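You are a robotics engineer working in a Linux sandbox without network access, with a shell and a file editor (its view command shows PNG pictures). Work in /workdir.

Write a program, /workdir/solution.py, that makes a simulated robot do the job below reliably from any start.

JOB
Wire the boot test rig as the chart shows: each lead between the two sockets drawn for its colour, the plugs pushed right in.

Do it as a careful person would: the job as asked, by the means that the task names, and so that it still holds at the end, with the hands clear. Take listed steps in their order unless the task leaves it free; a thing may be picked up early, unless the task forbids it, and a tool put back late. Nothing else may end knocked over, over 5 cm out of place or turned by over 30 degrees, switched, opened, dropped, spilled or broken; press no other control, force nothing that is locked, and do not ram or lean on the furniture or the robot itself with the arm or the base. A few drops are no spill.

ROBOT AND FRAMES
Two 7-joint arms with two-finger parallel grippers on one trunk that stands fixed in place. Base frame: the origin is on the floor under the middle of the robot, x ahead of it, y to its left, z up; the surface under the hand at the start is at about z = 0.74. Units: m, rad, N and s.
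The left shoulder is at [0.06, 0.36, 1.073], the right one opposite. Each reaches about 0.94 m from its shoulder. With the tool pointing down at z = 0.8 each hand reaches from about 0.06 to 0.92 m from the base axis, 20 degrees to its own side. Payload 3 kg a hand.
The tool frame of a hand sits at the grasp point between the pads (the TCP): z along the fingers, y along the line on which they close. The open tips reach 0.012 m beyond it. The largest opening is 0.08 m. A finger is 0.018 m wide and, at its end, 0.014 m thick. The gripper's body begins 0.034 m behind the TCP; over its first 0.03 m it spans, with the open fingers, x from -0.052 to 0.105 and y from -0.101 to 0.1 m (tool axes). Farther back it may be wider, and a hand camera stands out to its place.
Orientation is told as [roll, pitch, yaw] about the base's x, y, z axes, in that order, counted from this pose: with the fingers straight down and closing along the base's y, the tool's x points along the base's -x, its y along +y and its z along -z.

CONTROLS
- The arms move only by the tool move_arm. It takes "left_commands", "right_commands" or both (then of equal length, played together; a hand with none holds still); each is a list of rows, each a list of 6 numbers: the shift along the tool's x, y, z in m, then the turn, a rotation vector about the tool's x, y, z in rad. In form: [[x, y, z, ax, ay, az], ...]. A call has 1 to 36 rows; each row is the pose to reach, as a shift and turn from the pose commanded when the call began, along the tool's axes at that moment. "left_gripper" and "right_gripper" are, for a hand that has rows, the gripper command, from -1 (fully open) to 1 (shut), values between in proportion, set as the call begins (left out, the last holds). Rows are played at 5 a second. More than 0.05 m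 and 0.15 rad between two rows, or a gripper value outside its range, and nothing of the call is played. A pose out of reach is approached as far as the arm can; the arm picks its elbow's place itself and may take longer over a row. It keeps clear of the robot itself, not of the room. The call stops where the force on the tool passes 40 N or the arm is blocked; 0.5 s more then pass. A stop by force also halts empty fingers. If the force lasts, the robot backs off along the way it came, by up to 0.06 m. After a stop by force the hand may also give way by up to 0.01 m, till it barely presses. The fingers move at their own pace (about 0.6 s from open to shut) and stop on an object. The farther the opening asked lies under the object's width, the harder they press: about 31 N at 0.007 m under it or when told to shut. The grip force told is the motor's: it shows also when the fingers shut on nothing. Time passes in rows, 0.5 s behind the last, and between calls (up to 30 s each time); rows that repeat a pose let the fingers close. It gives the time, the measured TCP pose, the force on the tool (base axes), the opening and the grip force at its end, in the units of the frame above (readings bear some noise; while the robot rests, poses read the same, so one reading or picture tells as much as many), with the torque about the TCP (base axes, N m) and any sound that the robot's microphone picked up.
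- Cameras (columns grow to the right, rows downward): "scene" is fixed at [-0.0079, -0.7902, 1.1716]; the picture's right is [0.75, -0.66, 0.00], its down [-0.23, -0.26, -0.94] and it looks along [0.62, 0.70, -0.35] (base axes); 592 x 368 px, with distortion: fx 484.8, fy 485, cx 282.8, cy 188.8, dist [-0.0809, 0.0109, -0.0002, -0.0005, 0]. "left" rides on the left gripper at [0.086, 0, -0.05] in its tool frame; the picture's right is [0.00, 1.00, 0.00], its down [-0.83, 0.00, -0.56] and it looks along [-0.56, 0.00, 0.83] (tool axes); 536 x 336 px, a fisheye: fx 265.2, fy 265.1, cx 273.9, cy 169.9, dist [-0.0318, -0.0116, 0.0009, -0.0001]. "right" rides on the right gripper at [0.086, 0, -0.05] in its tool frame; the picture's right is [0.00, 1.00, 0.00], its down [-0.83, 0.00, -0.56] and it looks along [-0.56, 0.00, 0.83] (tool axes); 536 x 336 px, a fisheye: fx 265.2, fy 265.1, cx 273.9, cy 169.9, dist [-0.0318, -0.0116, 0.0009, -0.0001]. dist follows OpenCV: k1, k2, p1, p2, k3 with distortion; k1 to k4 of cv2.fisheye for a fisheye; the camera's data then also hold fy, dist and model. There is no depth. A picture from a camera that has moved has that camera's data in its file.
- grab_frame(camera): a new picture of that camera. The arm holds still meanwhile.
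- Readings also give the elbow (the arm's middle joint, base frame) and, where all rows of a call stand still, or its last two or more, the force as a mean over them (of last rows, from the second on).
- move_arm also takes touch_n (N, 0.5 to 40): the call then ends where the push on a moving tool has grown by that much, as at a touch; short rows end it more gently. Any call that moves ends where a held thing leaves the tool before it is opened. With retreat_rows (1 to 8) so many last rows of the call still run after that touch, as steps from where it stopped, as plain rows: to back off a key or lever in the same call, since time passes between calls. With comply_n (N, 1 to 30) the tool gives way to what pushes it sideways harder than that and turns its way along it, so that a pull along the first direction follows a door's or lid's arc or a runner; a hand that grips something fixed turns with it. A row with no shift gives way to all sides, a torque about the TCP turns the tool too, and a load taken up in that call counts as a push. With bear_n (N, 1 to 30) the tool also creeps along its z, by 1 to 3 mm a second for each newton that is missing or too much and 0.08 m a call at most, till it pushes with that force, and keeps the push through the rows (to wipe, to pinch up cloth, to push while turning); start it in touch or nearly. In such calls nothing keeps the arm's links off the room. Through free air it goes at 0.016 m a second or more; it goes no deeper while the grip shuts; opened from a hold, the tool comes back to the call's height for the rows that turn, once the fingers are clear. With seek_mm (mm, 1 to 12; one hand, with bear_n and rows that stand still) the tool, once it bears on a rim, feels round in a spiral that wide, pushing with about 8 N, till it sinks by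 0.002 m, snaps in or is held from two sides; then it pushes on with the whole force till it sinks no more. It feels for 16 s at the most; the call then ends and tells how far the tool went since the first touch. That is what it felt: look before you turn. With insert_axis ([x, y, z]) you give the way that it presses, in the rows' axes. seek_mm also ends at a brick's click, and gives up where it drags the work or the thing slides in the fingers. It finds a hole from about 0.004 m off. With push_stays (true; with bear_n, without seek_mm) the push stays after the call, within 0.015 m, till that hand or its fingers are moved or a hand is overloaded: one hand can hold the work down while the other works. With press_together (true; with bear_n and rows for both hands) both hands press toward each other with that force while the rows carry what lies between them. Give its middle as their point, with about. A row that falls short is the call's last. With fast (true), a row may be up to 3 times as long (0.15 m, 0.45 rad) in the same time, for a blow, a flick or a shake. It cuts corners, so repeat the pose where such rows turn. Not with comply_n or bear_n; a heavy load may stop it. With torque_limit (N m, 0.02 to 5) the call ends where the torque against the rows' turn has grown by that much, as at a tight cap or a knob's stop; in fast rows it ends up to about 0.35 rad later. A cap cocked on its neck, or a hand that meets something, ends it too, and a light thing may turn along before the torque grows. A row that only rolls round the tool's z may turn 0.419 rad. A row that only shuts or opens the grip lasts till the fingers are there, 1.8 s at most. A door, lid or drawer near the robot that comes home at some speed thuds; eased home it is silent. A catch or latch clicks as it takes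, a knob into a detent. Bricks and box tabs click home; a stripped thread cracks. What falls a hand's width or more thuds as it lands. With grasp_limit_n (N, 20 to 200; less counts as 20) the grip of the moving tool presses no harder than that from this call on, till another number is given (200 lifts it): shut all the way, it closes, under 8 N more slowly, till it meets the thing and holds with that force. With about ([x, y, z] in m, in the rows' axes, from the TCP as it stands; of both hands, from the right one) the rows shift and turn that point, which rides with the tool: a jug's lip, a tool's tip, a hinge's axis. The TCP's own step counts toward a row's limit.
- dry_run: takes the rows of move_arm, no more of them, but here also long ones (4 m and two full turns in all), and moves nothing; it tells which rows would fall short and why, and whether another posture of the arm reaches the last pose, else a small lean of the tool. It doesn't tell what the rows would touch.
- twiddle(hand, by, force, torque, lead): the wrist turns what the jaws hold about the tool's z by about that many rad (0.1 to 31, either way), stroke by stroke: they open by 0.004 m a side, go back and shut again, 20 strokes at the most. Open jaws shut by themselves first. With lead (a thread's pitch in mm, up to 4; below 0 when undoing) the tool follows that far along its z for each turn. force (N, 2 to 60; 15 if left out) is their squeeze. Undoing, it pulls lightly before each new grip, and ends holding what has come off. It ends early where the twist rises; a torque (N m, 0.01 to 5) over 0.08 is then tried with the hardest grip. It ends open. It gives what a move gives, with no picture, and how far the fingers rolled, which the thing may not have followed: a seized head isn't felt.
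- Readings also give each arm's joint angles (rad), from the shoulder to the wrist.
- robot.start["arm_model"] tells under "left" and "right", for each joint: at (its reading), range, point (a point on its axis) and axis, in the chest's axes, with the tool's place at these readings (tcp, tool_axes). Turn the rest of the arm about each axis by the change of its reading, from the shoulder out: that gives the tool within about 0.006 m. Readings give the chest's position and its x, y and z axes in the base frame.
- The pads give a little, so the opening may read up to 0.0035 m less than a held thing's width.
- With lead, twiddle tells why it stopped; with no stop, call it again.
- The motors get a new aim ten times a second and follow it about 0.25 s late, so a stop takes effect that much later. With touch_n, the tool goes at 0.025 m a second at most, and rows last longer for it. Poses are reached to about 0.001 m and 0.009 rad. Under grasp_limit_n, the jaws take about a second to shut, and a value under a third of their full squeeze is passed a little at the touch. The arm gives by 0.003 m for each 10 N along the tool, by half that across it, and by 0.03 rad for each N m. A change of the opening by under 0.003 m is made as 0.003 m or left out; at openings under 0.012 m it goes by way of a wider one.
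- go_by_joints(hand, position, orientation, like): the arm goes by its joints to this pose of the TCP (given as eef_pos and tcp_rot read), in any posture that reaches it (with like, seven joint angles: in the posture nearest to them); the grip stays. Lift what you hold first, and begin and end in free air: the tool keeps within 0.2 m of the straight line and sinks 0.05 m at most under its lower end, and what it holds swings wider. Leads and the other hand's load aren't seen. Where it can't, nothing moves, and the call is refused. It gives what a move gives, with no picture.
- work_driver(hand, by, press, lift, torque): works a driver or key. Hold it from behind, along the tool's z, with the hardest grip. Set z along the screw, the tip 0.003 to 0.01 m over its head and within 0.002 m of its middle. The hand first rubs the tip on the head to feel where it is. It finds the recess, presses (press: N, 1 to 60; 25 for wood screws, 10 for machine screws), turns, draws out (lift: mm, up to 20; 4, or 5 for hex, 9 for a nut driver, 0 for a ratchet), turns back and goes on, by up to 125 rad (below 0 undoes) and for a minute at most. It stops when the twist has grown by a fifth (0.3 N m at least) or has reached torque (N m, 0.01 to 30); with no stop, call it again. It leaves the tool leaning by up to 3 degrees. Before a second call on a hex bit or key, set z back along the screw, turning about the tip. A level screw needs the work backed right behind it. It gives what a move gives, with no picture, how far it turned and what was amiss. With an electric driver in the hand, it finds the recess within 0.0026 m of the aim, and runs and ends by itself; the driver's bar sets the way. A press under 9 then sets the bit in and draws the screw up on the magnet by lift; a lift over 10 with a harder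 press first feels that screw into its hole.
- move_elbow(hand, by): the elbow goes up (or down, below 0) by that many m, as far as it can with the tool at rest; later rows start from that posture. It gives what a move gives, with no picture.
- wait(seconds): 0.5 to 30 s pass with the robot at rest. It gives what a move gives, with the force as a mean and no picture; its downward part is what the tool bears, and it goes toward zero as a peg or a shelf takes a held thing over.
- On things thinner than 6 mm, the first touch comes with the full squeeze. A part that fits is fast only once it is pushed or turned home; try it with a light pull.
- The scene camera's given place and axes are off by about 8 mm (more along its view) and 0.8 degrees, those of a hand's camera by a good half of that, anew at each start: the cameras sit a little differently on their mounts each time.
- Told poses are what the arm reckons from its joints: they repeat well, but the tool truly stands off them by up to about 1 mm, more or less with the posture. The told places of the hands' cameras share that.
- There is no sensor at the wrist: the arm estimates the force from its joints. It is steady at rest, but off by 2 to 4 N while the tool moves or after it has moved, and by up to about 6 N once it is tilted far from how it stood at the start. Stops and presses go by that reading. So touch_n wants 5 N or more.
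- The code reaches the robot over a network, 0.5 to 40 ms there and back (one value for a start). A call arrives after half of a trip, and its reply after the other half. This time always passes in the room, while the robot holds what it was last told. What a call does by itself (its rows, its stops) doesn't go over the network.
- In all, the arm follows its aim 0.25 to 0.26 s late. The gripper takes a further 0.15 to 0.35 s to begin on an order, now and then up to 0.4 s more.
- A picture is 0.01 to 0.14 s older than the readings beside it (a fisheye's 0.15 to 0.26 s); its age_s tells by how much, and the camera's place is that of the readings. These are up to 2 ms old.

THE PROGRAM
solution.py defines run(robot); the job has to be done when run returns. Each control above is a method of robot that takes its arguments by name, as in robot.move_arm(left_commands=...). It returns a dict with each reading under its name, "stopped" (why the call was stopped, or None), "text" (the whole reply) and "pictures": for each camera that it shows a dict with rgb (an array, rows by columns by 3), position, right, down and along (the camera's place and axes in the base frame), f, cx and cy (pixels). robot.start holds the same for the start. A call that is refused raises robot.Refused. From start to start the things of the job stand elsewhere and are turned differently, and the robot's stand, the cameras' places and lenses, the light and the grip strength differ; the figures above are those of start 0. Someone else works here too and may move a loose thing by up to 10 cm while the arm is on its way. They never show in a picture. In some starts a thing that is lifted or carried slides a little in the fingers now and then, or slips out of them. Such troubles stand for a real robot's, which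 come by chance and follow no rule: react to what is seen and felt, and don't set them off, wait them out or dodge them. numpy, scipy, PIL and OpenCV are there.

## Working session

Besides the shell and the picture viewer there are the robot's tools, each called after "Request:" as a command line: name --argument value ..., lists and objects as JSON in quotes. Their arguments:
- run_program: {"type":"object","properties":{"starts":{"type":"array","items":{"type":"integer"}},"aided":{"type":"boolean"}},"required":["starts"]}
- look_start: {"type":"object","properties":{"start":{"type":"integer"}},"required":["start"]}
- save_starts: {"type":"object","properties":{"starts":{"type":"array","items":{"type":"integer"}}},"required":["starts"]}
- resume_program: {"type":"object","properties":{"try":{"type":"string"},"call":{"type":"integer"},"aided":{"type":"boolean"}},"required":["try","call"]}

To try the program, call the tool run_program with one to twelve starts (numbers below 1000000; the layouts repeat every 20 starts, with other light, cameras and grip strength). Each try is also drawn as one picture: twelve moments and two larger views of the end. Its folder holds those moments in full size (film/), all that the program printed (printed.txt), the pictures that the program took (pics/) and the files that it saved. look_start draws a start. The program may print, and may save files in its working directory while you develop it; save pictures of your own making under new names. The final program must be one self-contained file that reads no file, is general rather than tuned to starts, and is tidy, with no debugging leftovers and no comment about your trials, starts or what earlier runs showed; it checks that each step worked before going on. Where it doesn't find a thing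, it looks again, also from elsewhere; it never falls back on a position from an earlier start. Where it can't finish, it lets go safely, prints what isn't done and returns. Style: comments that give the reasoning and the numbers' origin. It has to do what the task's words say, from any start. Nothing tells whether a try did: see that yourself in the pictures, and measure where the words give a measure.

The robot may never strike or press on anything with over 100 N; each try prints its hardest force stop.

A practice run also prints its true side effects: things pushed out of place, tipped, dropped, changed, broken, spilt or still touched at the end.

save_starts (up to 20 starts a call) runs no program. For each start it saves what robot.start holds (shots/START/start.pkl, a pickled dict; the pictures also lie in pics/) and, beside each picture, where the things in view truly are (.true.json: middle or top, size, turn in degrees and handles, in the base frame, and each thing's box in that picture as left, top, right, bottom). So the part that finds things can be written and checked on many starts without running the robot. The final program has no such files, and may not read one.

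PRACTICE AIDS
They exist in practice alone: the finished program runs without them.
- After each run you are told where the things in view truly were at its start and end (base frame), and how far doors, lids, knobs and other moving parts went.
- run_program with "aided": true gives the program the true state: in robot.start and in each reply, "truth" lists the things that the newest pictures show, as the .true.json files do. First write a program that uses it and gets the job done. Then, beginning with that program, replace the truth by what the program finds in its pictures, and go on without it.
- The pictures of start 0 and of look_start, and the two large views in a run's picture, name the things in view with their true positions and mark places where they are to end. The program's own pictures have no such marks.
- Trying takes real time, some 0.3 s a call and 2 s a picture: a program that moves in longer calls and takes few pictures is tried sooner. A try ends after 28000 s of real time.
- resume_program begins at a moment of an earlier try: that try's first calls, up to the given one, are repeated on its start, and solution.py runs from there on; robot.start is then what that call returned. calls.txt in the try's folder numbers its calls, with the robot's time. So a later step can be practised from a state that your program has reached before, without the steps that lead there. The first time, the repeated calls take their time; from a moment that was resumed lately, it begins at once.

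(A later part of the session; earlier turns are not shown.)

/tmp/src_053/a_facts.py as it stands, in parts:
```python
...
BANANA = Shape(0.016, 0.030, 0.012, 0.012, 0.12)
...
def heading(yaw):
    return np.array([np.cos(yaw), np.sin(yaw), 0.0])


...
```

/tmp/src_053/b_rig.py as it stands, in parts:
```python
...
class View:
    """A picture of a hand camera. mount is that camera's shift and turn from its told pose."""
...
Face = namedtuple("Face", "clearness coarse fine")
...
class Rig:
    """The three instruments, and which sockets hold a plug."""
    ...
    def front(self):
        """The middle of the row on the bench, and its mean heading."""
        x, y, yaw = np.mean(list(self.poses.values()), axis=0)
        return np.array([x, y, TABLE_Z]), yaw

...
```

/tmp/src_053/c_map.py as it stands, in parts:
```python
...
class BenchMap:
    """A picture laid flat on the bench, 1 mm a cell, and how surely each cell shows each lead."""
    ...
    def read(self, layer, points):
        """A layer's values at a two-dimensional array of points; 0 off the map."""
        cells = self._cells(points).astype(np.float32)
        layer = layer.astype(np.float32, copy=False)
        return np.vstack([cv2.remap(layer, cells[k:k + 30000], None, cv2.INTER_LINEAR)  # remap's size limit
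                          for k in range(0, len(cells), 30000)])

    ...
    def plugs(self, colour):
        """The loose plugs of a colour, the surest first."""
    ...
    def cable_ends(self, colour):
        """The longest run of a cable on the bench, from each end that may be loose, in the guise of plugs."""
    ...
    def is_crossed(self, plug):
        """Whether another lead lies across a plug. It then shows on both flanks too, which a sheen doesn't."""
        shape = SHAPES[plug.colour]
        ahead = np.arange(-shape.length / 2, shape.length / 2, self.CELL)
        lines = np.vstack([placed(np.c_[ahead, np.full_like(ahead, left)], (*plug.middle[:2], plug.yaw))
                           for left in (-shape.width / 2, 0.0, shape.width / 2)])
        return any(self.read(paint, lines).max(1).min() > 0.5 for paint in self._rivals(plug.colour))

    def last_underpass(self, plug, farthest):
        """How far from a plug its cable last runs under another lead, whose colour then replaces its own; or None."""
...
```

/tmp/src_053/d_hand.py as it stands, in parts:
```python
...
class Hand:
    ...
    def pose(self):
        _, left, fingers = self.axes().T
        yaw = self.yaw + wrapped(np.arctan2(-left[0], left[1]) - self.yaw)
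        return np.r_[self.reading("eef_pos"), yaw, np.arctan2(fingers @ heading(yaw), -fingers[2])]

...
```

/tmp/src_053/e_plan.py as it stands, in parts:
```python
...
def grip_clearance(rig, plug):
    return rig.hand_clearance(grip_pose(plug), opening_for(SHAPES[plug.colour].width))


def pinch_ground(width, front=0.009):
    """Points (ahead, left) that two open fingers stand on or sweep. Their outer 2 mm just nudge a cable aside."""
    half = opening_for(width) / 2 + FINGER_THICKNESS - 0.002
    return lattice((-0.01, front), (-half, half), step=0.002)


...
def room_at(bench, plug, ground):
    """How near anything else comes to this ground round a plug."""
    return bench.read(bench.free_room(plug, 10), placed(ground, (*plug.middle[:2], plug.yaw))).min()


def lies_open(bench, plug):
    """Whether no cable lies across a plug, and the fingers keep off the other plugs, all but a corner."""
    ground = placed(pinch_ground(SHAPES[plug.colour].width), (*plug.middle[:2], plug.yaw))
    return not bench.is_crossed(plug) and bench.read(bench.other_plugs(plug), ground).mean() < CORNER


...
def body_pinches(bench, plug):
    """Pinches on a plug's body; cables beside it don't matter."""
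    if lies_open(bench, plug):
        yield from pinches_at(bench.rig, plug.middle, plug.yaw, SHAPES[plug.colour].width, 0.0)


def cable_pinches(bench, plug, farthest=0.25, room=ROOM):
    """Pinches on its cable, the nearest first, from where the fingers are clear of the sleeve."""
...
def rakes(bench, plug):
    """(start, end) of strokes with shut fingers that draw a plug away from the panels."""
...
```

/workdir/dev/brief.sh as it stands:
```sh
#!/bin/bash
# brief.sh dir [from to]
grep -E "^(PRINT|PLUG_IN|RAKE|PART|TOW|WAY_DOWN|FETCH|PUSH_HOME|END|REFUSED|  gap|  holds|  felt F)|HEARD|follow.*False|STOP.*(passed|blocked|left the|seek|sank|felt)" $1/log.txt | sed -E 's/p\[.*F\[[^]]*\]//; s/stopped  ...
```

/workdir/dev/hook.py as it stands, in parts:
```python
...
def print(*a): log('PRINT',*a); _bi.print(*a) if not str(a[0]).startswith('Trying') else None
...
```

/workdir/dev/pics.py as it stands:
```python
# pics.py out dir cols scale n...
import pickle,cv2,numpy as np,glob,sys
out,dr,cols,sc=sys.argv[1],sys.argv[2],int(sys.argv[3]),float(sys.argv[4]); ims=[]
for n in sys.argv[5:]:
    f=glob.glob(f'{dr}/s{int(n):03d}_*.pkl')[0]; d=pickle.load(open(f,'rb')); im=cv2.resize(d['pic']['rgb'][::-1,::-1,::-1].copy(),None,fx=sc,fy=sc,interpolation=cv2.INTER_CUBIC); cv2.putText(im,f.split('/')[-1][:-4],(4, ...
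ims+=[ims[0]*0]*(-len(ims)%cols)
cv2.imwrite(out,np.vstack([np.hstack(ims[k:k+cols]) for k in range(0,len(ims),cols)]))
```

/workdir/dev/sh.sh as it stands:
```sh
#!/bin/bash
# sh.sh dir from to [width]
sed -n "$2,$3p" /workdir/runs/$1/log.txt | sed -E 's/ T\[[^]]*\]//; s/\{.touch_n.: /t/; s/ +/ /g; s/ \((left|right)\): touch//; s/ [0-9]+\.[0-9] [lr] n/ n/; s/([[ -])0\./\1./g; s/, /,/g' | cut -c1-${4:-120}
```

```bash
cd /workdir; cat src/c_map.py
```

```text
# ----------------------------------------------------------------------------
# The leads on the bench.
# ----------------------------------------------------------------------------

# middle: of the body, on the bench; yaw: where the pin points; cable: points along it, from the body on.
Plug = namedtuple("Plug", "colour middle yaw score cable")
TRACE_STEP = 0.005


def outline_weights(shape):
    """Points (ahead, left) round a plug's middle, weighted for its colour (+) or against it (-)."""
    front, side = shape.length / 2, shape.width / 2
    # The USB shell may shine as white as its body; a pin is too thin to matter.
    beyond = shape.pin + 0.001 if shape is USB else 0.0008
    patches = (((-front + 0.0008, front - 0.0008), (0.001, side - 0.0008), 0.75),
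               ((-front - SLEEVE, -front - 0.001), (0.0008, 0.0016), 0.15),
               ((-front - SLEEVE - 0.008, -front - SLEEVE), (0.0005, 0.0005), 0.10),
               ((-front, front), (side + 0.001, side + 0.003), -0.35),
               ((-front - 0.007, -front - 0.0008), (0.0046, side + 0.001), -0.30),
               ((front + beyond, front + beyond + 0.006), (0.001, side), -0.35))
    points, weights = [], []
    for ahead, left, weight in patches:
        half = lattice(ahead, left, step=0.002)
        points += [half, half * [1, -1]]
        weights += [weight / (2 * len(half))] * (2 * len(half))
    return np.vstack(points), np.array(weights, np.float32)


def placed(points, poses):
    """Points (ahead, left) set down at each pose (x, y, yaw): poses by points by 2."""
    poses = np.atleast_2d(poses)[:, None]
    c, s = np.cos(poses[..., 2]), np.sin(poses[..., 2])
    return np.stack([poses[..., 0] + c * points[:, 0] - s * points[:, 1],
                     poses[..., 1] + s * points[:, 0] + c * points[:, 1]], -1)


def without_specks(mask):
    """A mask rid of grain and dirt."""
    _, labels, stats, _ = cv2.connectedComponentsWithStats(mask.astype(np.uint8))
    return ((labels > 0) & (stats[labels, cv2.CC_STAT_AREA] > 20)).astype(np.uint8)


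def distinct(plugs):
    """The likely ones of these plugs that don't overlap a better one, the surest first."""
    kept = []
    for plug in sorted(plugs, key=lambda plug: -plug.score):
        offsets = [abs((plug.middle - other.middle) @ turned(other.yaw)) for other in kept]
        if plug.score > 0.62 and all(ahead > 0.026 or left > 0.010 for ahead, left, _ in offsets):
            kept.append(plug)
    return kept


class BenchMap:
    """A picture laid flat on the bench, 1 mm a cell, and how surely each cell shows each lead."""

    CELL = 0.001

    def __init__(self, view, rig, middle, half_x, half_y):
        self.rig, self.camera = rig, view.place()
        self.corner = middle[:2] - [half_x, half_y]
        xs, ys = (np.arange(0, 2 * half, self.CELL) + start for half, start in zip((half_x, half_y), self.corner))
        self.level = TABLE_Z + 0.005  # the plugs' axes are 4 and 6 mm high
        grid = np.stack(np.meshgrid(xs, ys, [self.level], indexing="ij"), -1)[:, :, 0]
        self.seen = view.sees(grid) & ~self._hidden(grid.shape[:2])
        rgb = cv2.GaussianBlur(view.colours(grid), (0, 0), 0.6) + 1.0

        # The strip before the panels is surely bench: its grey takes out the colour cast.
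        front, yaw = rig.front()
        out = (front - grid) @ heading(yaw)
        strip = self.seen & (out > 0.02) & (out < 0.25)
        if strip.sum() < 1000:
            raise Setback("too little of the bench is in view")
        rgb /= np.median(rgb[strip], axis=0)
        red, green, blue = np.moveaxis(rgb, 2, 0)
        light = rgb.mean(2)
        tint = (rgb.max(2) - rgb.min(2)) / (light + 0.15)
        grey = self.seen & (tint < 0.2) & (light > 0.55)
        self.bench = self._bench(grey) & self.seen

        # Shadows and vignetting: compare each cell with the bare bench round it.
        bare = grey & self.bench
        for blur in (25, 10):
            weight = bare.astype(np.float32)
            around = ((cv2.GaussianBlur(light * weight, (0, 0), blur) + 1e-3)
                      / (cv2.GaussianBlur(weight, (0, 0), blur) + 1e-3))
            bare = grey & self.bench & (abs(light / around - 1) < 0.17)
        contrast = light / around

        # The limits lie midway between each lead and its nearest rival: the wooden
        # rim (18 mm wide) for red and yellow, shadows for black, the bench for white.
        self.open_top = self.seen & (out > -0.005) & (cv2.dilate(self.bench.astype(np.uint8), disc(15)) > 0)
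        redness, yellowness = (red - green) / (red + green), (green - blue) / (green + blue)
        yellowness += 0.1 * (cv2.erode(self.bench.astype(np.uint8), disc(3)) > 0)  # no wood there
        paints = {
            "red": ramp(redness, 0.24, 0.42),
            "yellow": ramp(yellowness, 0.29, 0.50) * ramp(redness, 0.34, 0.24) * ramp(red / around, 0.6, 0.9),
            "black": ramp(contrast, 0.68, 0.47) * ramp(tint, 0.35, 0.22),
            "white": ramp(contrast, 1.10, 1.26) * ramp(tint, 0.40, 0.25),
        }
        self.paint = {colour: paint * self.seen for colour, paint in paints.items()}
        # A thin cable blurs into the bench, but on the bench any tint gives it away.
        self.tinted = (cv2.erode(self.bench.astype(np.uint8), disc(3)) > 0) & (tint > 0.33)
        self.dark = (green / around < 0.72).astype(np.uint8)  # in green, red and black have 0.4, yellow has 1.0
        self.gleam = np.minimum(contrast, rgb.min(2) / around + 0.1).astype(np.float32) * self.seen

    def _cells(self, points):
        return ((points[..., :2] - self.corner) / self.CELL)[..., ::-1]

    def _flat(self, points):
        """Where points over the bench show on the map."""
        drop = np.maximum(self.camera[2] - points[..., 2:], 0.01)
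        return self.camera + (points - self.camera) * (self.camera[2] - self.level) / drop

    def _hidden(self, shape):
        """Where the instruments and their plugs cover the bench, with 3 mm to spare."""
        mask = np.zeros(shape, np.uint8)
        for name, right0, right1, out0, out1, height in self.rig.blocks():
            low = SOCKET_HEIGHT - 0.007 if out1 > 0 else 0.0
            corners = self.rig.point(name, *np.meshgrid([right0, right1], [low, height], [out0, out1])).reshape(-1, 3)
            cv2.fillConvexPoly(mask, cv2.convexHull(np.rint(self._cells(self._flat(corners))).astype(np.int32)), 1)
        return cv2.dilate(mask, disc(3)) > 0

    @staticmethod
    def _bench(grey):
        """The convex hull of the largest grey area, once the cables across it are bridged."""
        solid = cv2.morphologyEx(grey.astype(np.uint8), cv2.MORPH_OPEN, disc(4))
        solid = cv2.morphologyEx(solid, cv2.MORPH_CLOSE, disc(7))
        outlines, _ = cv2.findContours(solid, cv2.RETR_EXTERNAL, cv2.CHAIN_APPROX_SIMPLE)
        if not outlines:
            raise Setback("the bench is not in view")
        return cv2.fillConvexPoly(np.zeros_like(solid), cv2.convexHull(max(outlines, key=cv2.contourArea)), 1) > 0

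    def read(self, layer, points):
        """A layer's values at a two-dimensional array of points; 0 off the map."""
        cells = self._cells(points).astype(np.float32)
        layer = layer.astype(np.float32, copy=False)
        return np.vstack([cv2.remap(layer, cells[k:k + 30000], None, cv2.INTER_LINEAR)  # remap's size limit
                          for k in range(0, len(cells), 30000)])

    def _rivals(self, colour):
        """The layers of the other leads."""
        return [paint for other, paint in self.paint.items() if other != colour]

    def plugs(self, colour):
        """The loose plugs of a colour, the surest first."""
        # Bridges what hides a plug's colour: the sheen on its back, or a cable across it.
        crossing = cv2.dilate(sum(self._rivals(colour)), disc(1))
        narrow, wide = (cv2.morphologyEx(self.paint[colour], cv2.MORPH_CLOSE, disc(size)) for size in (2, 5))
        paint = np.maximum(narrow if colour == "black" else self.paint[colour], np.minimum(wide, crossing))
        points, weights = outline_weights(SHAPES[colour])

        def scores(poses):
            return self.read(paint, placed(points, poses)) @ weights

        # Only a plug's body, not a 4 mm cable, fills a 7 mm square.
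        thick = ((cv2.blur(paint, (7, 7)) > 0.75) & self.open_top).astype(np.uint8)
        count, labels = cv2.connectedComponents(cv2.dilate(thick, disc(3)))
        yaws = np.radians(np.arange(0, 360, 10))
        found = []
        for label in range(1, count):
            spots = np.argwhere(labels[::3, ::3] == label) * 3 * self.CELL + self.corner
            if not 12 < len(spots) < 1500:
                continue
            poses = np.c_[np.repeat(spots, len(yaws), axis=0), np.tile(yaws, len(spots))]
            rough = scores(poses)
            for _ in range(2):  # a lead's two plugs may lie side by side
                if rough.max() < 0.35:
                    break
                first = poses[rough.argmax()]
                both_ways = [self._settle(colour, scores, first + [0, 0, turn]) for turn in (0, np.pi)]
                found.append(max(both_ways, key=lambda plug: plug.score))
                rough[np.linalg.norm(poses[:, :2] - first[:2], axis=1) < 0.010] = 0
        return distinct(found)

    def _settle(self, colour, scores, pose):
        """Refines a pose; a cable that leaves the rear end tells the plug's direction."""
        scale = np.array([0.002, 0.002, 0.1])
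        fit = minimize(lambda x: -scores(pose + x * scale)[0], np.zeros(3), method="Nelder-Mead",
                       options={"initial_simplex": np.vstack([np.zeros(3), np.eye(3)]), "xatol": 0.03})
        x, y, yaw = pose + fit.x * scale
        middle = np.array([x, y, TABLE_Z])
        stiff = np.arange(0, SHAPES[colour].length / 2 + SLEEVE, TRACE_STEP)
        cable = self._trace(colour, [middle - back * heading(yaw) for back in stiff], yaw + np.pi, 0.25)
        bonus = 0.15 * np.clip((len(cable) - 7) / 4, 0, 1)  # a pin ends after 7 points at most
        if SHAPES[colour] is BANANA:
            bonus += self._pin(middle, yaw)
        return Plug(colour, middle, wrapped(yaw), bonus - fit.fun, cable)

    def _pin(self, middle, yaw):
        """From -0.1 to 0.1, by how brightly a line of metal stands out before a banana plug's body."""
        ahead, left = np.meshgrid(BANANA.length / 2 + np.arange(0.003, 0.013, 0.001), np.arange(-4, 5) * 0.001)
        points = placed(np.c_[ahead.ravel(), left.ravel()], (*middle[:2], yaw))
        lines = self.read(self.gleam, points).reshape(ahead.shape)
        excess = lines[2:7].max(0) - np.maximum(lines[0], lines[-1])
        return 0.2 * ramp(np.median(excess), 0.03, 0.2) - 0.1

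    def _trace(self, colour, path, way, length):
        """Goes on from the end of a path along the cable, also under a crossing one."""
        probe = np.c_[np.arange(0.003, 0.016, 0.001), np.zeros(13)]
        bends = np.radians(np.arange(-30, 31, 3))
        sure = len(path)
        while len(path) < min(length / TRACE_STEP, sure + 4):
            poses = np.c_[np.tile(path[-1][:2], (len(bends), 1)), way + bends]
            support = self.read(self.paint[colour], placed(probe, poses)).mean(1) - 0.15 * abs(bends)
            way += bends[support.argmax()]
            path.append(path[-1] + TRACE_STEP * heading(way))
            if self.read(self.paint[colour], path[-1][None, None])[0, 0] > 0.3:
                sure = len(path)
        return np.array(path[:sure])

    def _strands(self, colour):
        """The cells of a lead on the bench."""
        return without_specks((self.paint[colour] > 0.4) & self.open_top)

    def _points(self, mask):
        cells = np.argwhere(mask)
        return np.c_[cells * self.CELL + self.corner, np.full(len(cells), TABLE_Z)]

    def contacts(self, one, other):
        """The points at which two leads touch or cross."""
        return self._points(self._strands(one) & cv2.dilate(self._strands(other), disc(8)))

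    def lies_on(self, light, dark):
        """Whether the light lead cuts the dark one in two. Hues run together at a crossing; brightness doesn't."""
        count, labels = cv2.connectedComponents(without_specks(self.dark & cv2.dilate(self._strands(dark), disc(12))))
        pieces_near = sum(cv2.dilate((labels == label).astype(np.uint8), disc(5)) for label in range(1, count))
        return without_specks(cv2.dilate(self._strands(light), disc(5)) & (pieces_near > 1)).any()

    def cable_ends(self, colour):
        """The longest run of a cable on the bench, from each end that may be loose, in the guise of plugs."""
        runs, ways = [], np.radians(np.arange(0, 180, 10))
        probe = lattice((-0.01, 0.01), (0, 0), step=self.CELL)
        for point in self._points(self._strands(colour) & (self.paint[colour] > 0.7))[::60]:
            poses = np.c_[np.tile(point[:2], (len(ways), 1)), ways]
            way = ways[self.read(self.paint[colour], placed(probe, poses)).sum(1).argmax()]
            ahead, back = (self._trace(colour, [point], way + turn, 0.6) for turn in (0, np.pi))
            run = np.vstack([ahead[::-1], back[1:]])
            runs.append(run[self.read(self.open_top, run[None])[0] > 0.5])
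        run = max(runs, key=len, default=[])
        ends = [Plug(colour, cable[0], np.arctan2(*(cable[0] - cable[3])[1::-1]), 0.0, cable)
                for cable in (run, run[::-1]) if len(run) > 12]
        for mouth, yaw in map(self.rig.mouth, self.rig.filled.intersection(CHART[colour])):
            sleeve = self._flat(mouth - 0.045 * heading(yaw))
            ends = sorted(ends, key=lambda end: np.linalg.norm(end.middle - sleeve))[1:]
        return ends

    def is_crossed(self, plug):
        """Whether another lead lies across a plug. It then shows on both flanks too, which a sheen doesn't."""
        shape = SHAPES[plug.colour]
        ahead = np.arange(-shape.length / 2, shape.length / 2, self.CELL)
        lines = np.vstack([placed(np.c_[ahead, np.full_like(ahead, left)], (*plug.middle[:2], plug.yaw))
                           for left in (-shape.width / 2, 0.0, shape.width / 2)])
        return any(self.read(paint, lines).max(1).min() > 0.5 for paint in self._rivals(plug.colour))

    def last_underpass(self, plug, farthest):
        """How far from a plug its cable last runs under another lead, whose colour then replaces its own; or None."""
        along = np.arange(SHAPES[plug.colour].length / 2, farthest, self.CELL)
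        traced = np.arange(len(plug.cable)) * TRACE_STEP
        points = np.array([np.interp(along, traced, axis) for axis in plug.cable.T]).T[None]
        others = np.max([self.read(paint, points)[0] for paint in self._rivals(plug.colour)], axis=0)
        hidden = (others > 0.4) & (self.read(cv2.dilate(self.paint[plug.colour], disc(1)), points)[0] < 0.3)
        return along[hidden].max() if hidden.any() else None

    def _cover(self, plug, points):
        """The cells of a plug and of so many points of its cable, with 3 mm for blur and shadows."""
        shape = SHAPES[plug.colour]
        mask = np.zeros(self.seen.shape, np.uint8)
        front, side = shape.length / 2 + 0.003, shape.width / 2 + 0.003
        body = placed(np.array([(-front, -side), (-front, side), (front, side), (front, -side)]),
                      (*plug.middle[:2], plug.yaw))
        cv2.fillConvexPoly(mask, np.rint(self._cells(body[0])).astype(np.int32), 1)
        tip = plug.middle + heading(plug.yaw) * (shape.length / 2 + shape.pin)
        for line, width in ((plug.cable[:points], 0.012), ([plug.middle, tip], 2 * side if shape is USB else 0.01)):
            cells = np.rint(self._cells(np.array(line))).astype(np.int32)
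            cv2.polylines(mask, [cells], False, 1, int(width / self.CELL))
        return mask > 0

    def _others(self, plug, points):
        """The cells of anything but so many points of this plug and its cable."""
        taken = (self.tinted | (sum(self.paint.values()) > 0.6)) & self.open_top
        if points:
            taken &= ~self._cover(plug, points)
            beside = self.open_top & ~self._cover(plug, 1)  # a plug's sheen and shadow pass for white and black
            for colour in self.paint.keys() - {plug.colour}:
                taken |= (self.paint[colour] > 0.7) & (beside | (colour in ("red", "yellow")))
        return without_specks(taken)

    def free_room(self, plug=None, points=0):
        """Each cell's distance from any lead, apart from a plug with so many points of its cable."""
        return cv2.distanceTransform(1 - self._others(plug, points), cv2.DIST_L2, 5) * self.CELL

    def other_plugs(self, plug):
        """The cells of things beside this plug that are thicker than a cable."""
        thick = sum(cv2.morphologyEx((paint > 0.5).astype(np.uint8), cv2.MORPH_OPEN, disc(4))
                    for paint in self.paint.values())
        return (thick > 0) & self.open_top & ~self._cover(plug, 1)


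def plug_gap(view, rig, socket, colour):
    """How far a plug stands out of its socket, by its body's rear shoulder; None if none is there."""
    shape, (name, label) = SHAPES[colour], socket
    cell = 0.0005
    outs = np.arange(0.008, shape.length + shape.pin + 0.012, cell)
    sides = np.arange(-0.015, 0.0151, cell)
    out, side = np.meshgrid(outs, sides, indexing="ij")
    rgb = view.colours(rig.point(name, CASES[name].marks[label].right + side, SOCKET_HEIGHT, out))
    bench = np.median(view.colours(rig.point(name, side * 5, 0.0, out + 0.03)), axis=(0, 1))
    red, green, blue = np.moveaxis((rgb + 1.0) / bench, 2, 0)
    paint = {"red": 2 * (red - green) / (red + green), "yellow": 2 * (green - blue) / (green + blue),
             "black": -np.log(np.maximum(red, blue)), "white": np.log(np.minimum(red, blue))}[colour]

    def strip(inner, outer, sign):
        return paint[:, (sign * sides >= inner) & (sign * sides <= outer)].mean(1)

    # Beside the sleeve, the body's colour ends in a step; the rest of the body stands out from its flanks.
    window = int(0.004 / cell)
    step = np.r_[-np.ones(window), 0, np.ones(window)] / window
    steps = sum(np.convolve(strip(0.0038, shape.width / 2 - 0.0005, sign), step, "valid") for sign in (-1, 1)) / 2
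    flanks = np.minimum(*[strip(shape.width / 2 + 0.003, 0.015, sign) for sign in (-1, 1)])
    core = paint[:, abs(sides) < shape.width / 2 - 0.001].mean(1)
    first = int((shape.length - 0.005 - outs[window]) / cell)
    k = first + steps[first:].argmax()
    if steps[k] < 0.1 or np.median((core - flanks)[k + window - int(0.012 / cell):k + window]) < 0.18:
        return None
    return outs[k + window] - shape.length
```

```bash
cd /workdir; python dev/pics.py /tmp/a.png runs/053_start9007 3 1.0 32 34 36 38 40 42 51 88 90
```

```text
(no output)
```

View /tmp/a.png

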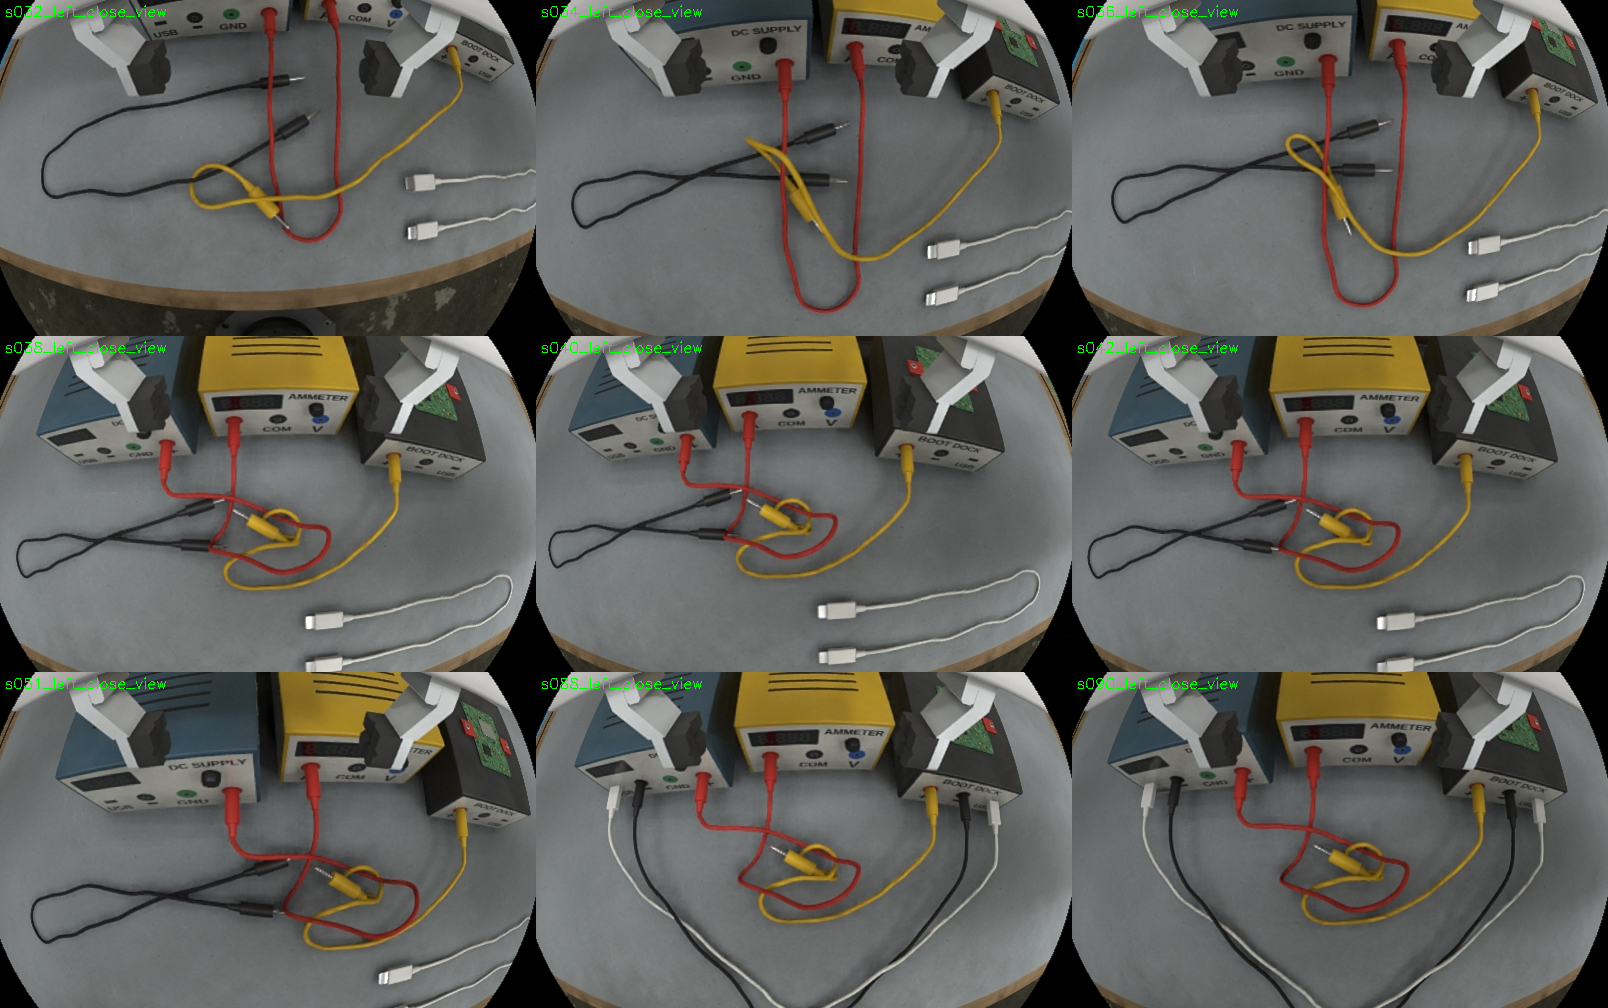

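```bash
cd /workdir; cat dev/lib.py; cat dev/mk.sh; cat > /tmp/t.py <<'E'
exec(open('/workdir/dev/lib.py').read())
dr='runs/053_start9007'
def load(n):
    f=glob.glob(f'{dr}/s{int(n):03d}_*.pkl')[0]; d=pickle.load(open(f,'rb')); rig=Rig(); rig.__dict__.update(d['rig']); rig.faces={n:Face(*f) for n,f in rig.faces.items()}
    return View(d['pic'],d['mount'],0.08),rig
for a,b in ((31,32),(33,34),(35,36),(37,38),(41,42),(87,88),(89,90)):
    v,rig=load(a); middle,yaw=rig.front(); ov=BenchMap(v,rig,middle-0.16*heading(yaw),0.24,0.42)
    ps=ov.plugs('yellow'); print(a,[(p.middle[:2].round(3),round(np.degrees(p.yaw)),round(p.score,2),len(p.cable)) for p in ps])
    if not ps: continue
    v,rig=load(b); be=BenchMap(v,rig,ps[0].middle,0.18,0.22)
    for p in be.plugs('yellow'):
        print('  ',b,p.middle[:2].round(3),round(np.degrees(p.yaw)),round(p.score,2),len(p.cable),'open',lies_open(be,p),'crossed',be.is_crossed(p),'room',room_at(be,p,pinch_ground(BANANA.width,front=0.002)),'clear',round(grip_clearance(rig,p),4),'bp',len(list(body_pinches(be,p))),'cp',len(list(cable_pinches(be,p,room=0))),'rakes',len(list(rakes(be,p))),'under',be.last_underpass(p,0.12))
E
dev/mk.sh; python /tmp/t.py
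```

```text
import sys,glob,time,pickle,os
exec(''.join(open(f).read() for f in sorted(glob.glob('/workdir/src/*.py'))))
def load(f): return pickle.load(open(f,'rb'))
NM={'bench supply':'supply','ammeter':'ammeter','boot dock':'dock'}
def tpose(T): return {NM[t['name']]:np.r_[(np.array(t['centre'])-0.08*heading(np.radians(t['yaw']+90)))[:2],np.radians(t['yaw']+90)] for t in T if t['name'] in NM}
def restore(f):
    d=load(f); rig=Rig(); rig.__dict__.update(d['rig']); rig.faces={n:Face(0,f[0.002],f[0.001]) if isinstance(f,dict) else Face(*f) for n,f in rig.faces.items()}; return d,rig,View(d['pic'],d['mount'],d['last'][d['cam']+'_gripper_width'])
def tool(d):
    h=d['cam']; return np.array(d['last'][h+'_eef_pos']),Rotation.from_euler('xyz',d['last'][h+'_tcp_rot']).as_matrix()@tool_axes(0,0)
def bmap(f):
    d,rig,view=restore(f); mid,yaw=rig.front()
    b=BenchMap(view,rig,mid+turned(yaw)@[-0.16,0,0],0.24,0.42) if 'overview' in f else BenchMap(view,rig,np.r_[view.place()[:2]+0.02*heading(yaw)[:2],0.74],0.18,0.22)
    xs,ys=[np.arange(n)*b.CELL+c for n,c in zip(b.seen.shape,b.corner)]
    b.im=np.clip(view.colours(np.stack(np.meshgrid(xs,ys,[b.level],indexing='ij'),-1)[:,:,0]),0,255).astype(np.uint8)[:,:,::-1].copy()
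    return d,rig,b
#!/bin/bash
# mk.sh [final]
cd /workdir; python - "$@" <<'P'
import glob,sys
s='\n'.join(open(f).read().rstrip('\n')+'\n' for f in sorted(glob.glob('src/*.py')))
if 'final' not in sys.argv: s+=open('dev/hook.py').read()
open('solution.py','w').write(s); compile(s,'s','exec')
P
wc -l solution.py
1936 solution.py
31 [(array([0.52, 0.01]), -140, np.float64(1.05), 50)]
   32 [0.521 0.009] -140 1.07 50 open True crossed False room 0.0 clear 0.0374 bp 4 cp 163 rakes 14 under 0.07800000000000006
33 [(array([ 0.584, -0.014]), 28, np.float64(0.9), 50), (array([0.64, 0.02]), 39, np.float64(0.73), 50)]
   34 [ 0.583 -0.018] -170 0.69 17 open True crossed False room 0.0 clear 0.0 bp 2 cp 5 rakes 0 under None
35 [(array([ 0.58, -0.01]), -163, np.float64(0.95), 16)]
   36 [ 0.579 -0.011] -164 1.05 17 open True crossed False room 0.0 clear 0.0 bp 2 cp 7 rakes 0 under None
37 [(array([ 0.622, -0.096]), 53, np.float64(0.92), 8)]
   38 [ 0.62  -0.096] 56 0.96 8 open True crossed False room 0.0 clear 0.0 bp 0 cp 0 rakes 0 under None
   38 [ 0.605 -0.118] -79 0.71 50 open False crossed False room 0.0 clear 0.0027 bp 0 cp 136 rakes 0 under 0.04900000000000003
41 [(array([ 0.623, -0.097]), 54, np.float64(0.89), 7)]
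   42 [ 0.62  -0.097] 53 0.92 8 open True crossed False room 0.0 clear 0.0013 bp 0 cp 0 rakes 0 under None
87 [(array([ 0.622, -0.097]), 55, np.float64(0.89), 7)]
   88 [ 0.619 -0.097] 57 0.87 8 open True crossed False room 0.0 clear 0.0 bp 0 cp 0 rakes 0 under None
89 [(array([ 0.621, -0.097]), 55, np.float64(0.88), 7)]
   90 [ 0.619 -0.097] 57 0.87 8 open True crossed False room 0.0 clear 0.0 bp 0 cp 0 rakes 0 under None
```

```bash
cd /workdir; cat > /tmp/t.py <<'E'
exec(open('/workdir/dev/lib.py').read())
dr='runs/053_start9007'
def ld(n):
    f=glob.glob(f'{dr}/s{int(n):03d}_*.pkl')[0]; d=pickle.load(open(f,'rb')); rig=Rig(); rig.__dict__.update(d['rig']); rig.faces={n:Face(*f) for n,f in rig.faces.items()}
    return View(d['pic'],d['mount'],0.08),rig
for a,b in ((39,40),(43,44),(89,90)):
    v,rig=ld(a); middle,yaw=rig.front(); ov=BenchMap(v,rig,middle-0.16*heading(yaw),0.24,0.42)
    ps=ov.cable_ends('yellow'); print(a,[(p.middle[:2].round(3),round(np.degrees(p.yaw)),len(p.cable)) for p in ps],middle,yaw)
    if not ps: continue
    v,rig=ld(b); be=BenchMap(v,rig,ps[0].cable[10],0.18,0.22)
    for p in be.cable_ends('yellow'):
        print('  ',b,p.middle[:2].round(3),len(p.cable),[(q.pose[:2].round(3).tolist(),round(q.behind,3)) for q in cable_pinches(be,p,0.4)][::6])
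E
python /tmp/t.py; dev/sh.sh 053_start9007 293 312; dev/sh.sh 053_start9007 340 347; grep -n LEAD_LENGTHS src/a_facts.py
```

```text
39 [(array([ 0.634, -0.087]), 19, 75)] [ 0.69432157 -0.11506064  0.74      ] -0.08902120209617466
   40 [ 0.624 -0.081] 72 [([0.574, -0.06], 0.15), ([0.574, -0.06], 0.155), ([0.565, -0.073], 0.165), ([0.565, -0.072], 0.17), ([0.575, -0.16], 0.255), ([0.575, -0.16], 0.26), ([0.579, -0.169], 0.27), ([0.584, -0.178], 0.28), ([0.595, -0.195], 0.295), ([0.601, -0.203], 0.31)]
43 [(array([ 0.607, -0.122]), -122, 59)] [ 0.6940749  -0.11500307  0.74      ] -0.08553420110304538
   44 [ 0.625 -0.084] 74 [([0.581, -0.181], 0.28), ([0.586, -0.19], 0.29), ([0.591, -0.198], 0.3), ([0.599, -0.211], 0.315)]
89 [(array([ 0.628, -0.127]), -115, 62)] [ 0.69721894 -0.11504111  0.74      ] -0.08729463773178875
   90 [ 0.623 -0.083] 73 [([0.582, -0.173], 0.27), ([0.587, -0.182], 0.28), ([0.592, -0.19], 0.29), ([0.595, -0.195], 0.3)]
TOW <yellow [.579,-.011] -164 s1.05 n17> ((ammeter COM)) body_pinches left 
TOUCH_DOWN [.579,-.011,.752,.281,.0] .0210 .0045
 #174 n7 {'left_gripper': .48} p[.5802,-.0106,.8754] r[.0,.0,.28] F[1.7,1.0,2.8] w0.0208 
 #175 n22 t10.0} p[.5793,-.011,.7658] r[.0,.0,.28] F[1.9,.3,1.7] w0.0208 
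 #176 n8 t6.0} p[.5796,-.0111,.7572] r[.0,.0,.28] F[2.3,-.5,2.0] w0.0208 
 #177 n4 {'left_gripper': 1.0} p[.5794,-.0107,.7568] r[.0,-.0,.28] F[2.1,-.3,.7] w0.0109 
LAY_DOWN [.597,-.113,.752,3.098,.0]
 #178 n36 t8.0} p[.5859,-.0449,.8743] r[-.0,-.01,-.9] F[1.4,1.1,.4] w0.0109 
 #179 n23 t8.0} p[.5975,-.1117,.875] r[.0,.0,3.1] F[2.8,2.2,-.9] w0.0109 
 #180 n22 t8.0} p[.5959,-.1137,.7705] r[.0,-.0,3.1] F[1.1,.4,3.0] w0.0109 
 #181 n10 t6.0} p[.597,-.1132,.7626] r[.0,-.0,3.1] F[1.1,-1.4,3.0] w0.0109 STOP 10
 #182 n1 p[.596,-.1125,.7647] r[-.0,.0,3.1] F[1.6,-1.4,.8] w0.0109 
 #183 n4 {'left_gripper': -1.0} p[.5972,-.1114,.7642] r[-.01,.0,3.1] F[3.0,2.4,.9] w0.0785 
 #184 n23 t8.0} p[.5963,-.1123,.8753] r[.0,.0,3.1] F[1.8,-1.1,-1.1] w0.0798 
WITHDRAW
 #185 n26 t8.0,'left_gripper': -1.0} p[.5555,-.1117,.9893] r[.0,.0,3.1] F[2.1,-.2,-.4] w0.0798 
ADVANCE yellow
OVERVIEW
 #186 n20 {'left_gripper': -1.0} p[.5459,-.1044,1.0167] r[.0,.12,-.92] F[1.2,-.9,-1.9] w0.0798 
 #187 n9 {'left_gripper': -1.0} p[.5416,-.102,1.0262] r[.0,.17,-.09] F[1.5,-.3,.4] w0.0798 
TOW <yellow [.625,-.082] 109 s0.00 n72> ((ammeter COM)) blind_pinches left 
TOUCH_DOWN [.573,-.061,.752,.656,.0] .0130 -.0060
 #198 n9 {'left_gripper': .68} p[.5729,-.0614,.8758] r[.0,-.0,.66] F[2.1,-1.2,1.7] w0.013 
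 #199 n22 t10.0} p[.5729,-.0617,.7658] r[.0,-.0,.66] F[1.4,.4,3.2] w0.013 
 #200 n17 t6.0} p[.5737,-.061,.7561] r[-.0,.0,.66] F[1.2,.0,3.8] w0.013 STOP 13
 #201 n4 {'left_gripper': 1.0} p[.5739,-.0612,.7559] r[-.01,.0,.66] F[2.2,-1.2,4.1] w0.0 
PRINT Trying again: the fingers missed the lead,or caught another one too
 #202 n4 {'left_gripper': .38} p[.5738,-.0612,.7557] r[.0,.0,.66] F[.4,1.2,3.3] w0.0247 
74:LEAD_LENGTHS = {"black": 0.62, "red": 0.45, "yellow": 0.44, "white": 0.60}  # between the plugs' middles
```

```bash
cd /workdir; dev/brief.sh runs/053_start9010 1 70 | cut -c1-110;  grep -nE "PIC|^(PRINT|PLUG_IN|RAKE|PART|TOW)" runs/053_start9010/log.txt | awk '/PIC.*close/{p=$4; next} /PIC/{next} /black/{printf "%s@%s ",substr(p,2,3),substr($1,1,8)}'
```

```text
PRINT order red yellow black white
RAKE <red [0.508, -0.196] 120 s1.16 n50>  right 
PLUG_IN <red [0.455, -0.201] 133 s1.15 n49>  right (supply +) +snap@145.3
PLUG_IN <red [0.561, -0.162] 1 s0.96 n24>  right (ammeter A) +snap@235.0
TOW <yellow [0.373, -0.041] -111 s1.20 n47> body left 
PLUG_IN <yellow [0.463, -0.216] -54 s1.19 n50>  left (dock +) +snap@379.5
TOW <yellow [0.431, -0.065] -123 s1.20 n50> underpass left 
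! a finger came down on something thicker than a cable
PLUG_IN <yellow [0.435, -0.065] -117 s1.20 n50>  left (ammeter COM) back +snap@499.2
TOW <black [0.422, -0.046] -89 s1.00 n46> underpass left 
TOW <black [0.392, 0.118] -45 s1.00 n50> body left 
PLUG_IN <black [0.459, -0.128] 2 s1.19 n23>  left (dock -) +snap@684.4
TOW <black [0.449, -0.003] -1 s1.16 n25> underpass left 
TOW <black [0.38, -0.131] 105 s0.72 n50> neck} left 
TOW <black [0.473, -0.13] -19 s1.04 n50> body left 
TOW <black [0.458, 0.013] -20 s0.89 n24> body left 
WAY_DOWN 0.7520
TOW <black [0.46, 0.038] -4 s0.86 n23> neck} left 
TOW <black [0.468, -0.099] 46 s0.81 n50> {'room': 0.0} left 
TOW <black [0.478, -0.014] -40 s0.82 n26> body left 
WAY_DOWN 0.7520
PART <white [0.346, -0.144] 67 s0.96 n47>  right 
TOW <white [0.343, -0.143] 69 s1.07 n47> cable right 
! the fingers missed the lead, or caught another one too
TOW <white [0.361, -0.149] 75 s1.04 n44> neck} right 
PLUG_IN <white [0.344, -0.136] 54 s1.13 n50>  right (supply USB)
! the right hand stopped: out of reach
TOW <white [0.343, -0.136] 54 s1.14 n50> body right 
PLUG_IN <white [0.425, -0.175] 39 s1.14 n37>  right (dock USB) back +snap@1426.2
PLUG_IN <white [0.444, -0.12] 31 s1.14 n30>  right (supply USB) +snap@1511.8
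TOW <black [0.408, 0.083] 108 s0.64 n50> underpass left 
WAY_DOWN 0.7520
PART <black [0.433, -0.0] 173 s0.67 n50>  left 
TOW <black [0.488, -0.025] -171 s0.00 n98> blind left 
TOW <black [0.316, 0.071] 137 s0.00 n43> blind left 
! the fingers missed the lead, or caught another one too
TOW <black [0.316, 0.07] 140 s0.00 n42> blind left 
! the fingers missed the lead, or caught another one too
TOW <black [0.316, 0.072] 135 s0.00 n43> blind left 
! the fingers missed the lead, or caught another one too
PRINT Not done: black into supply -
END sim 2127.4 calls 941 cpu 95
012@47:PRINT 046@378:TOW 049@410:TOW 051@436:PLUG 058@496:TOW 066@547:TOW 068@576:TOW 076@624:TOW 078@654:TOW 086@713:TOW 094@760:TOW 130@1097:TOW 138@1149:PAR 148@1198:TOW 158@1255:TOW 168@1307:TOW 203@1469:TOW 221@1593:PRI 
```

```bash
cd /workdir; python dev/pics.py /tmp/a.png runs/053_start9010 3 1.0 46 49 51 58 66 68 76 78 86 94 130 138 148 158 168
```

```text
(no output)
```

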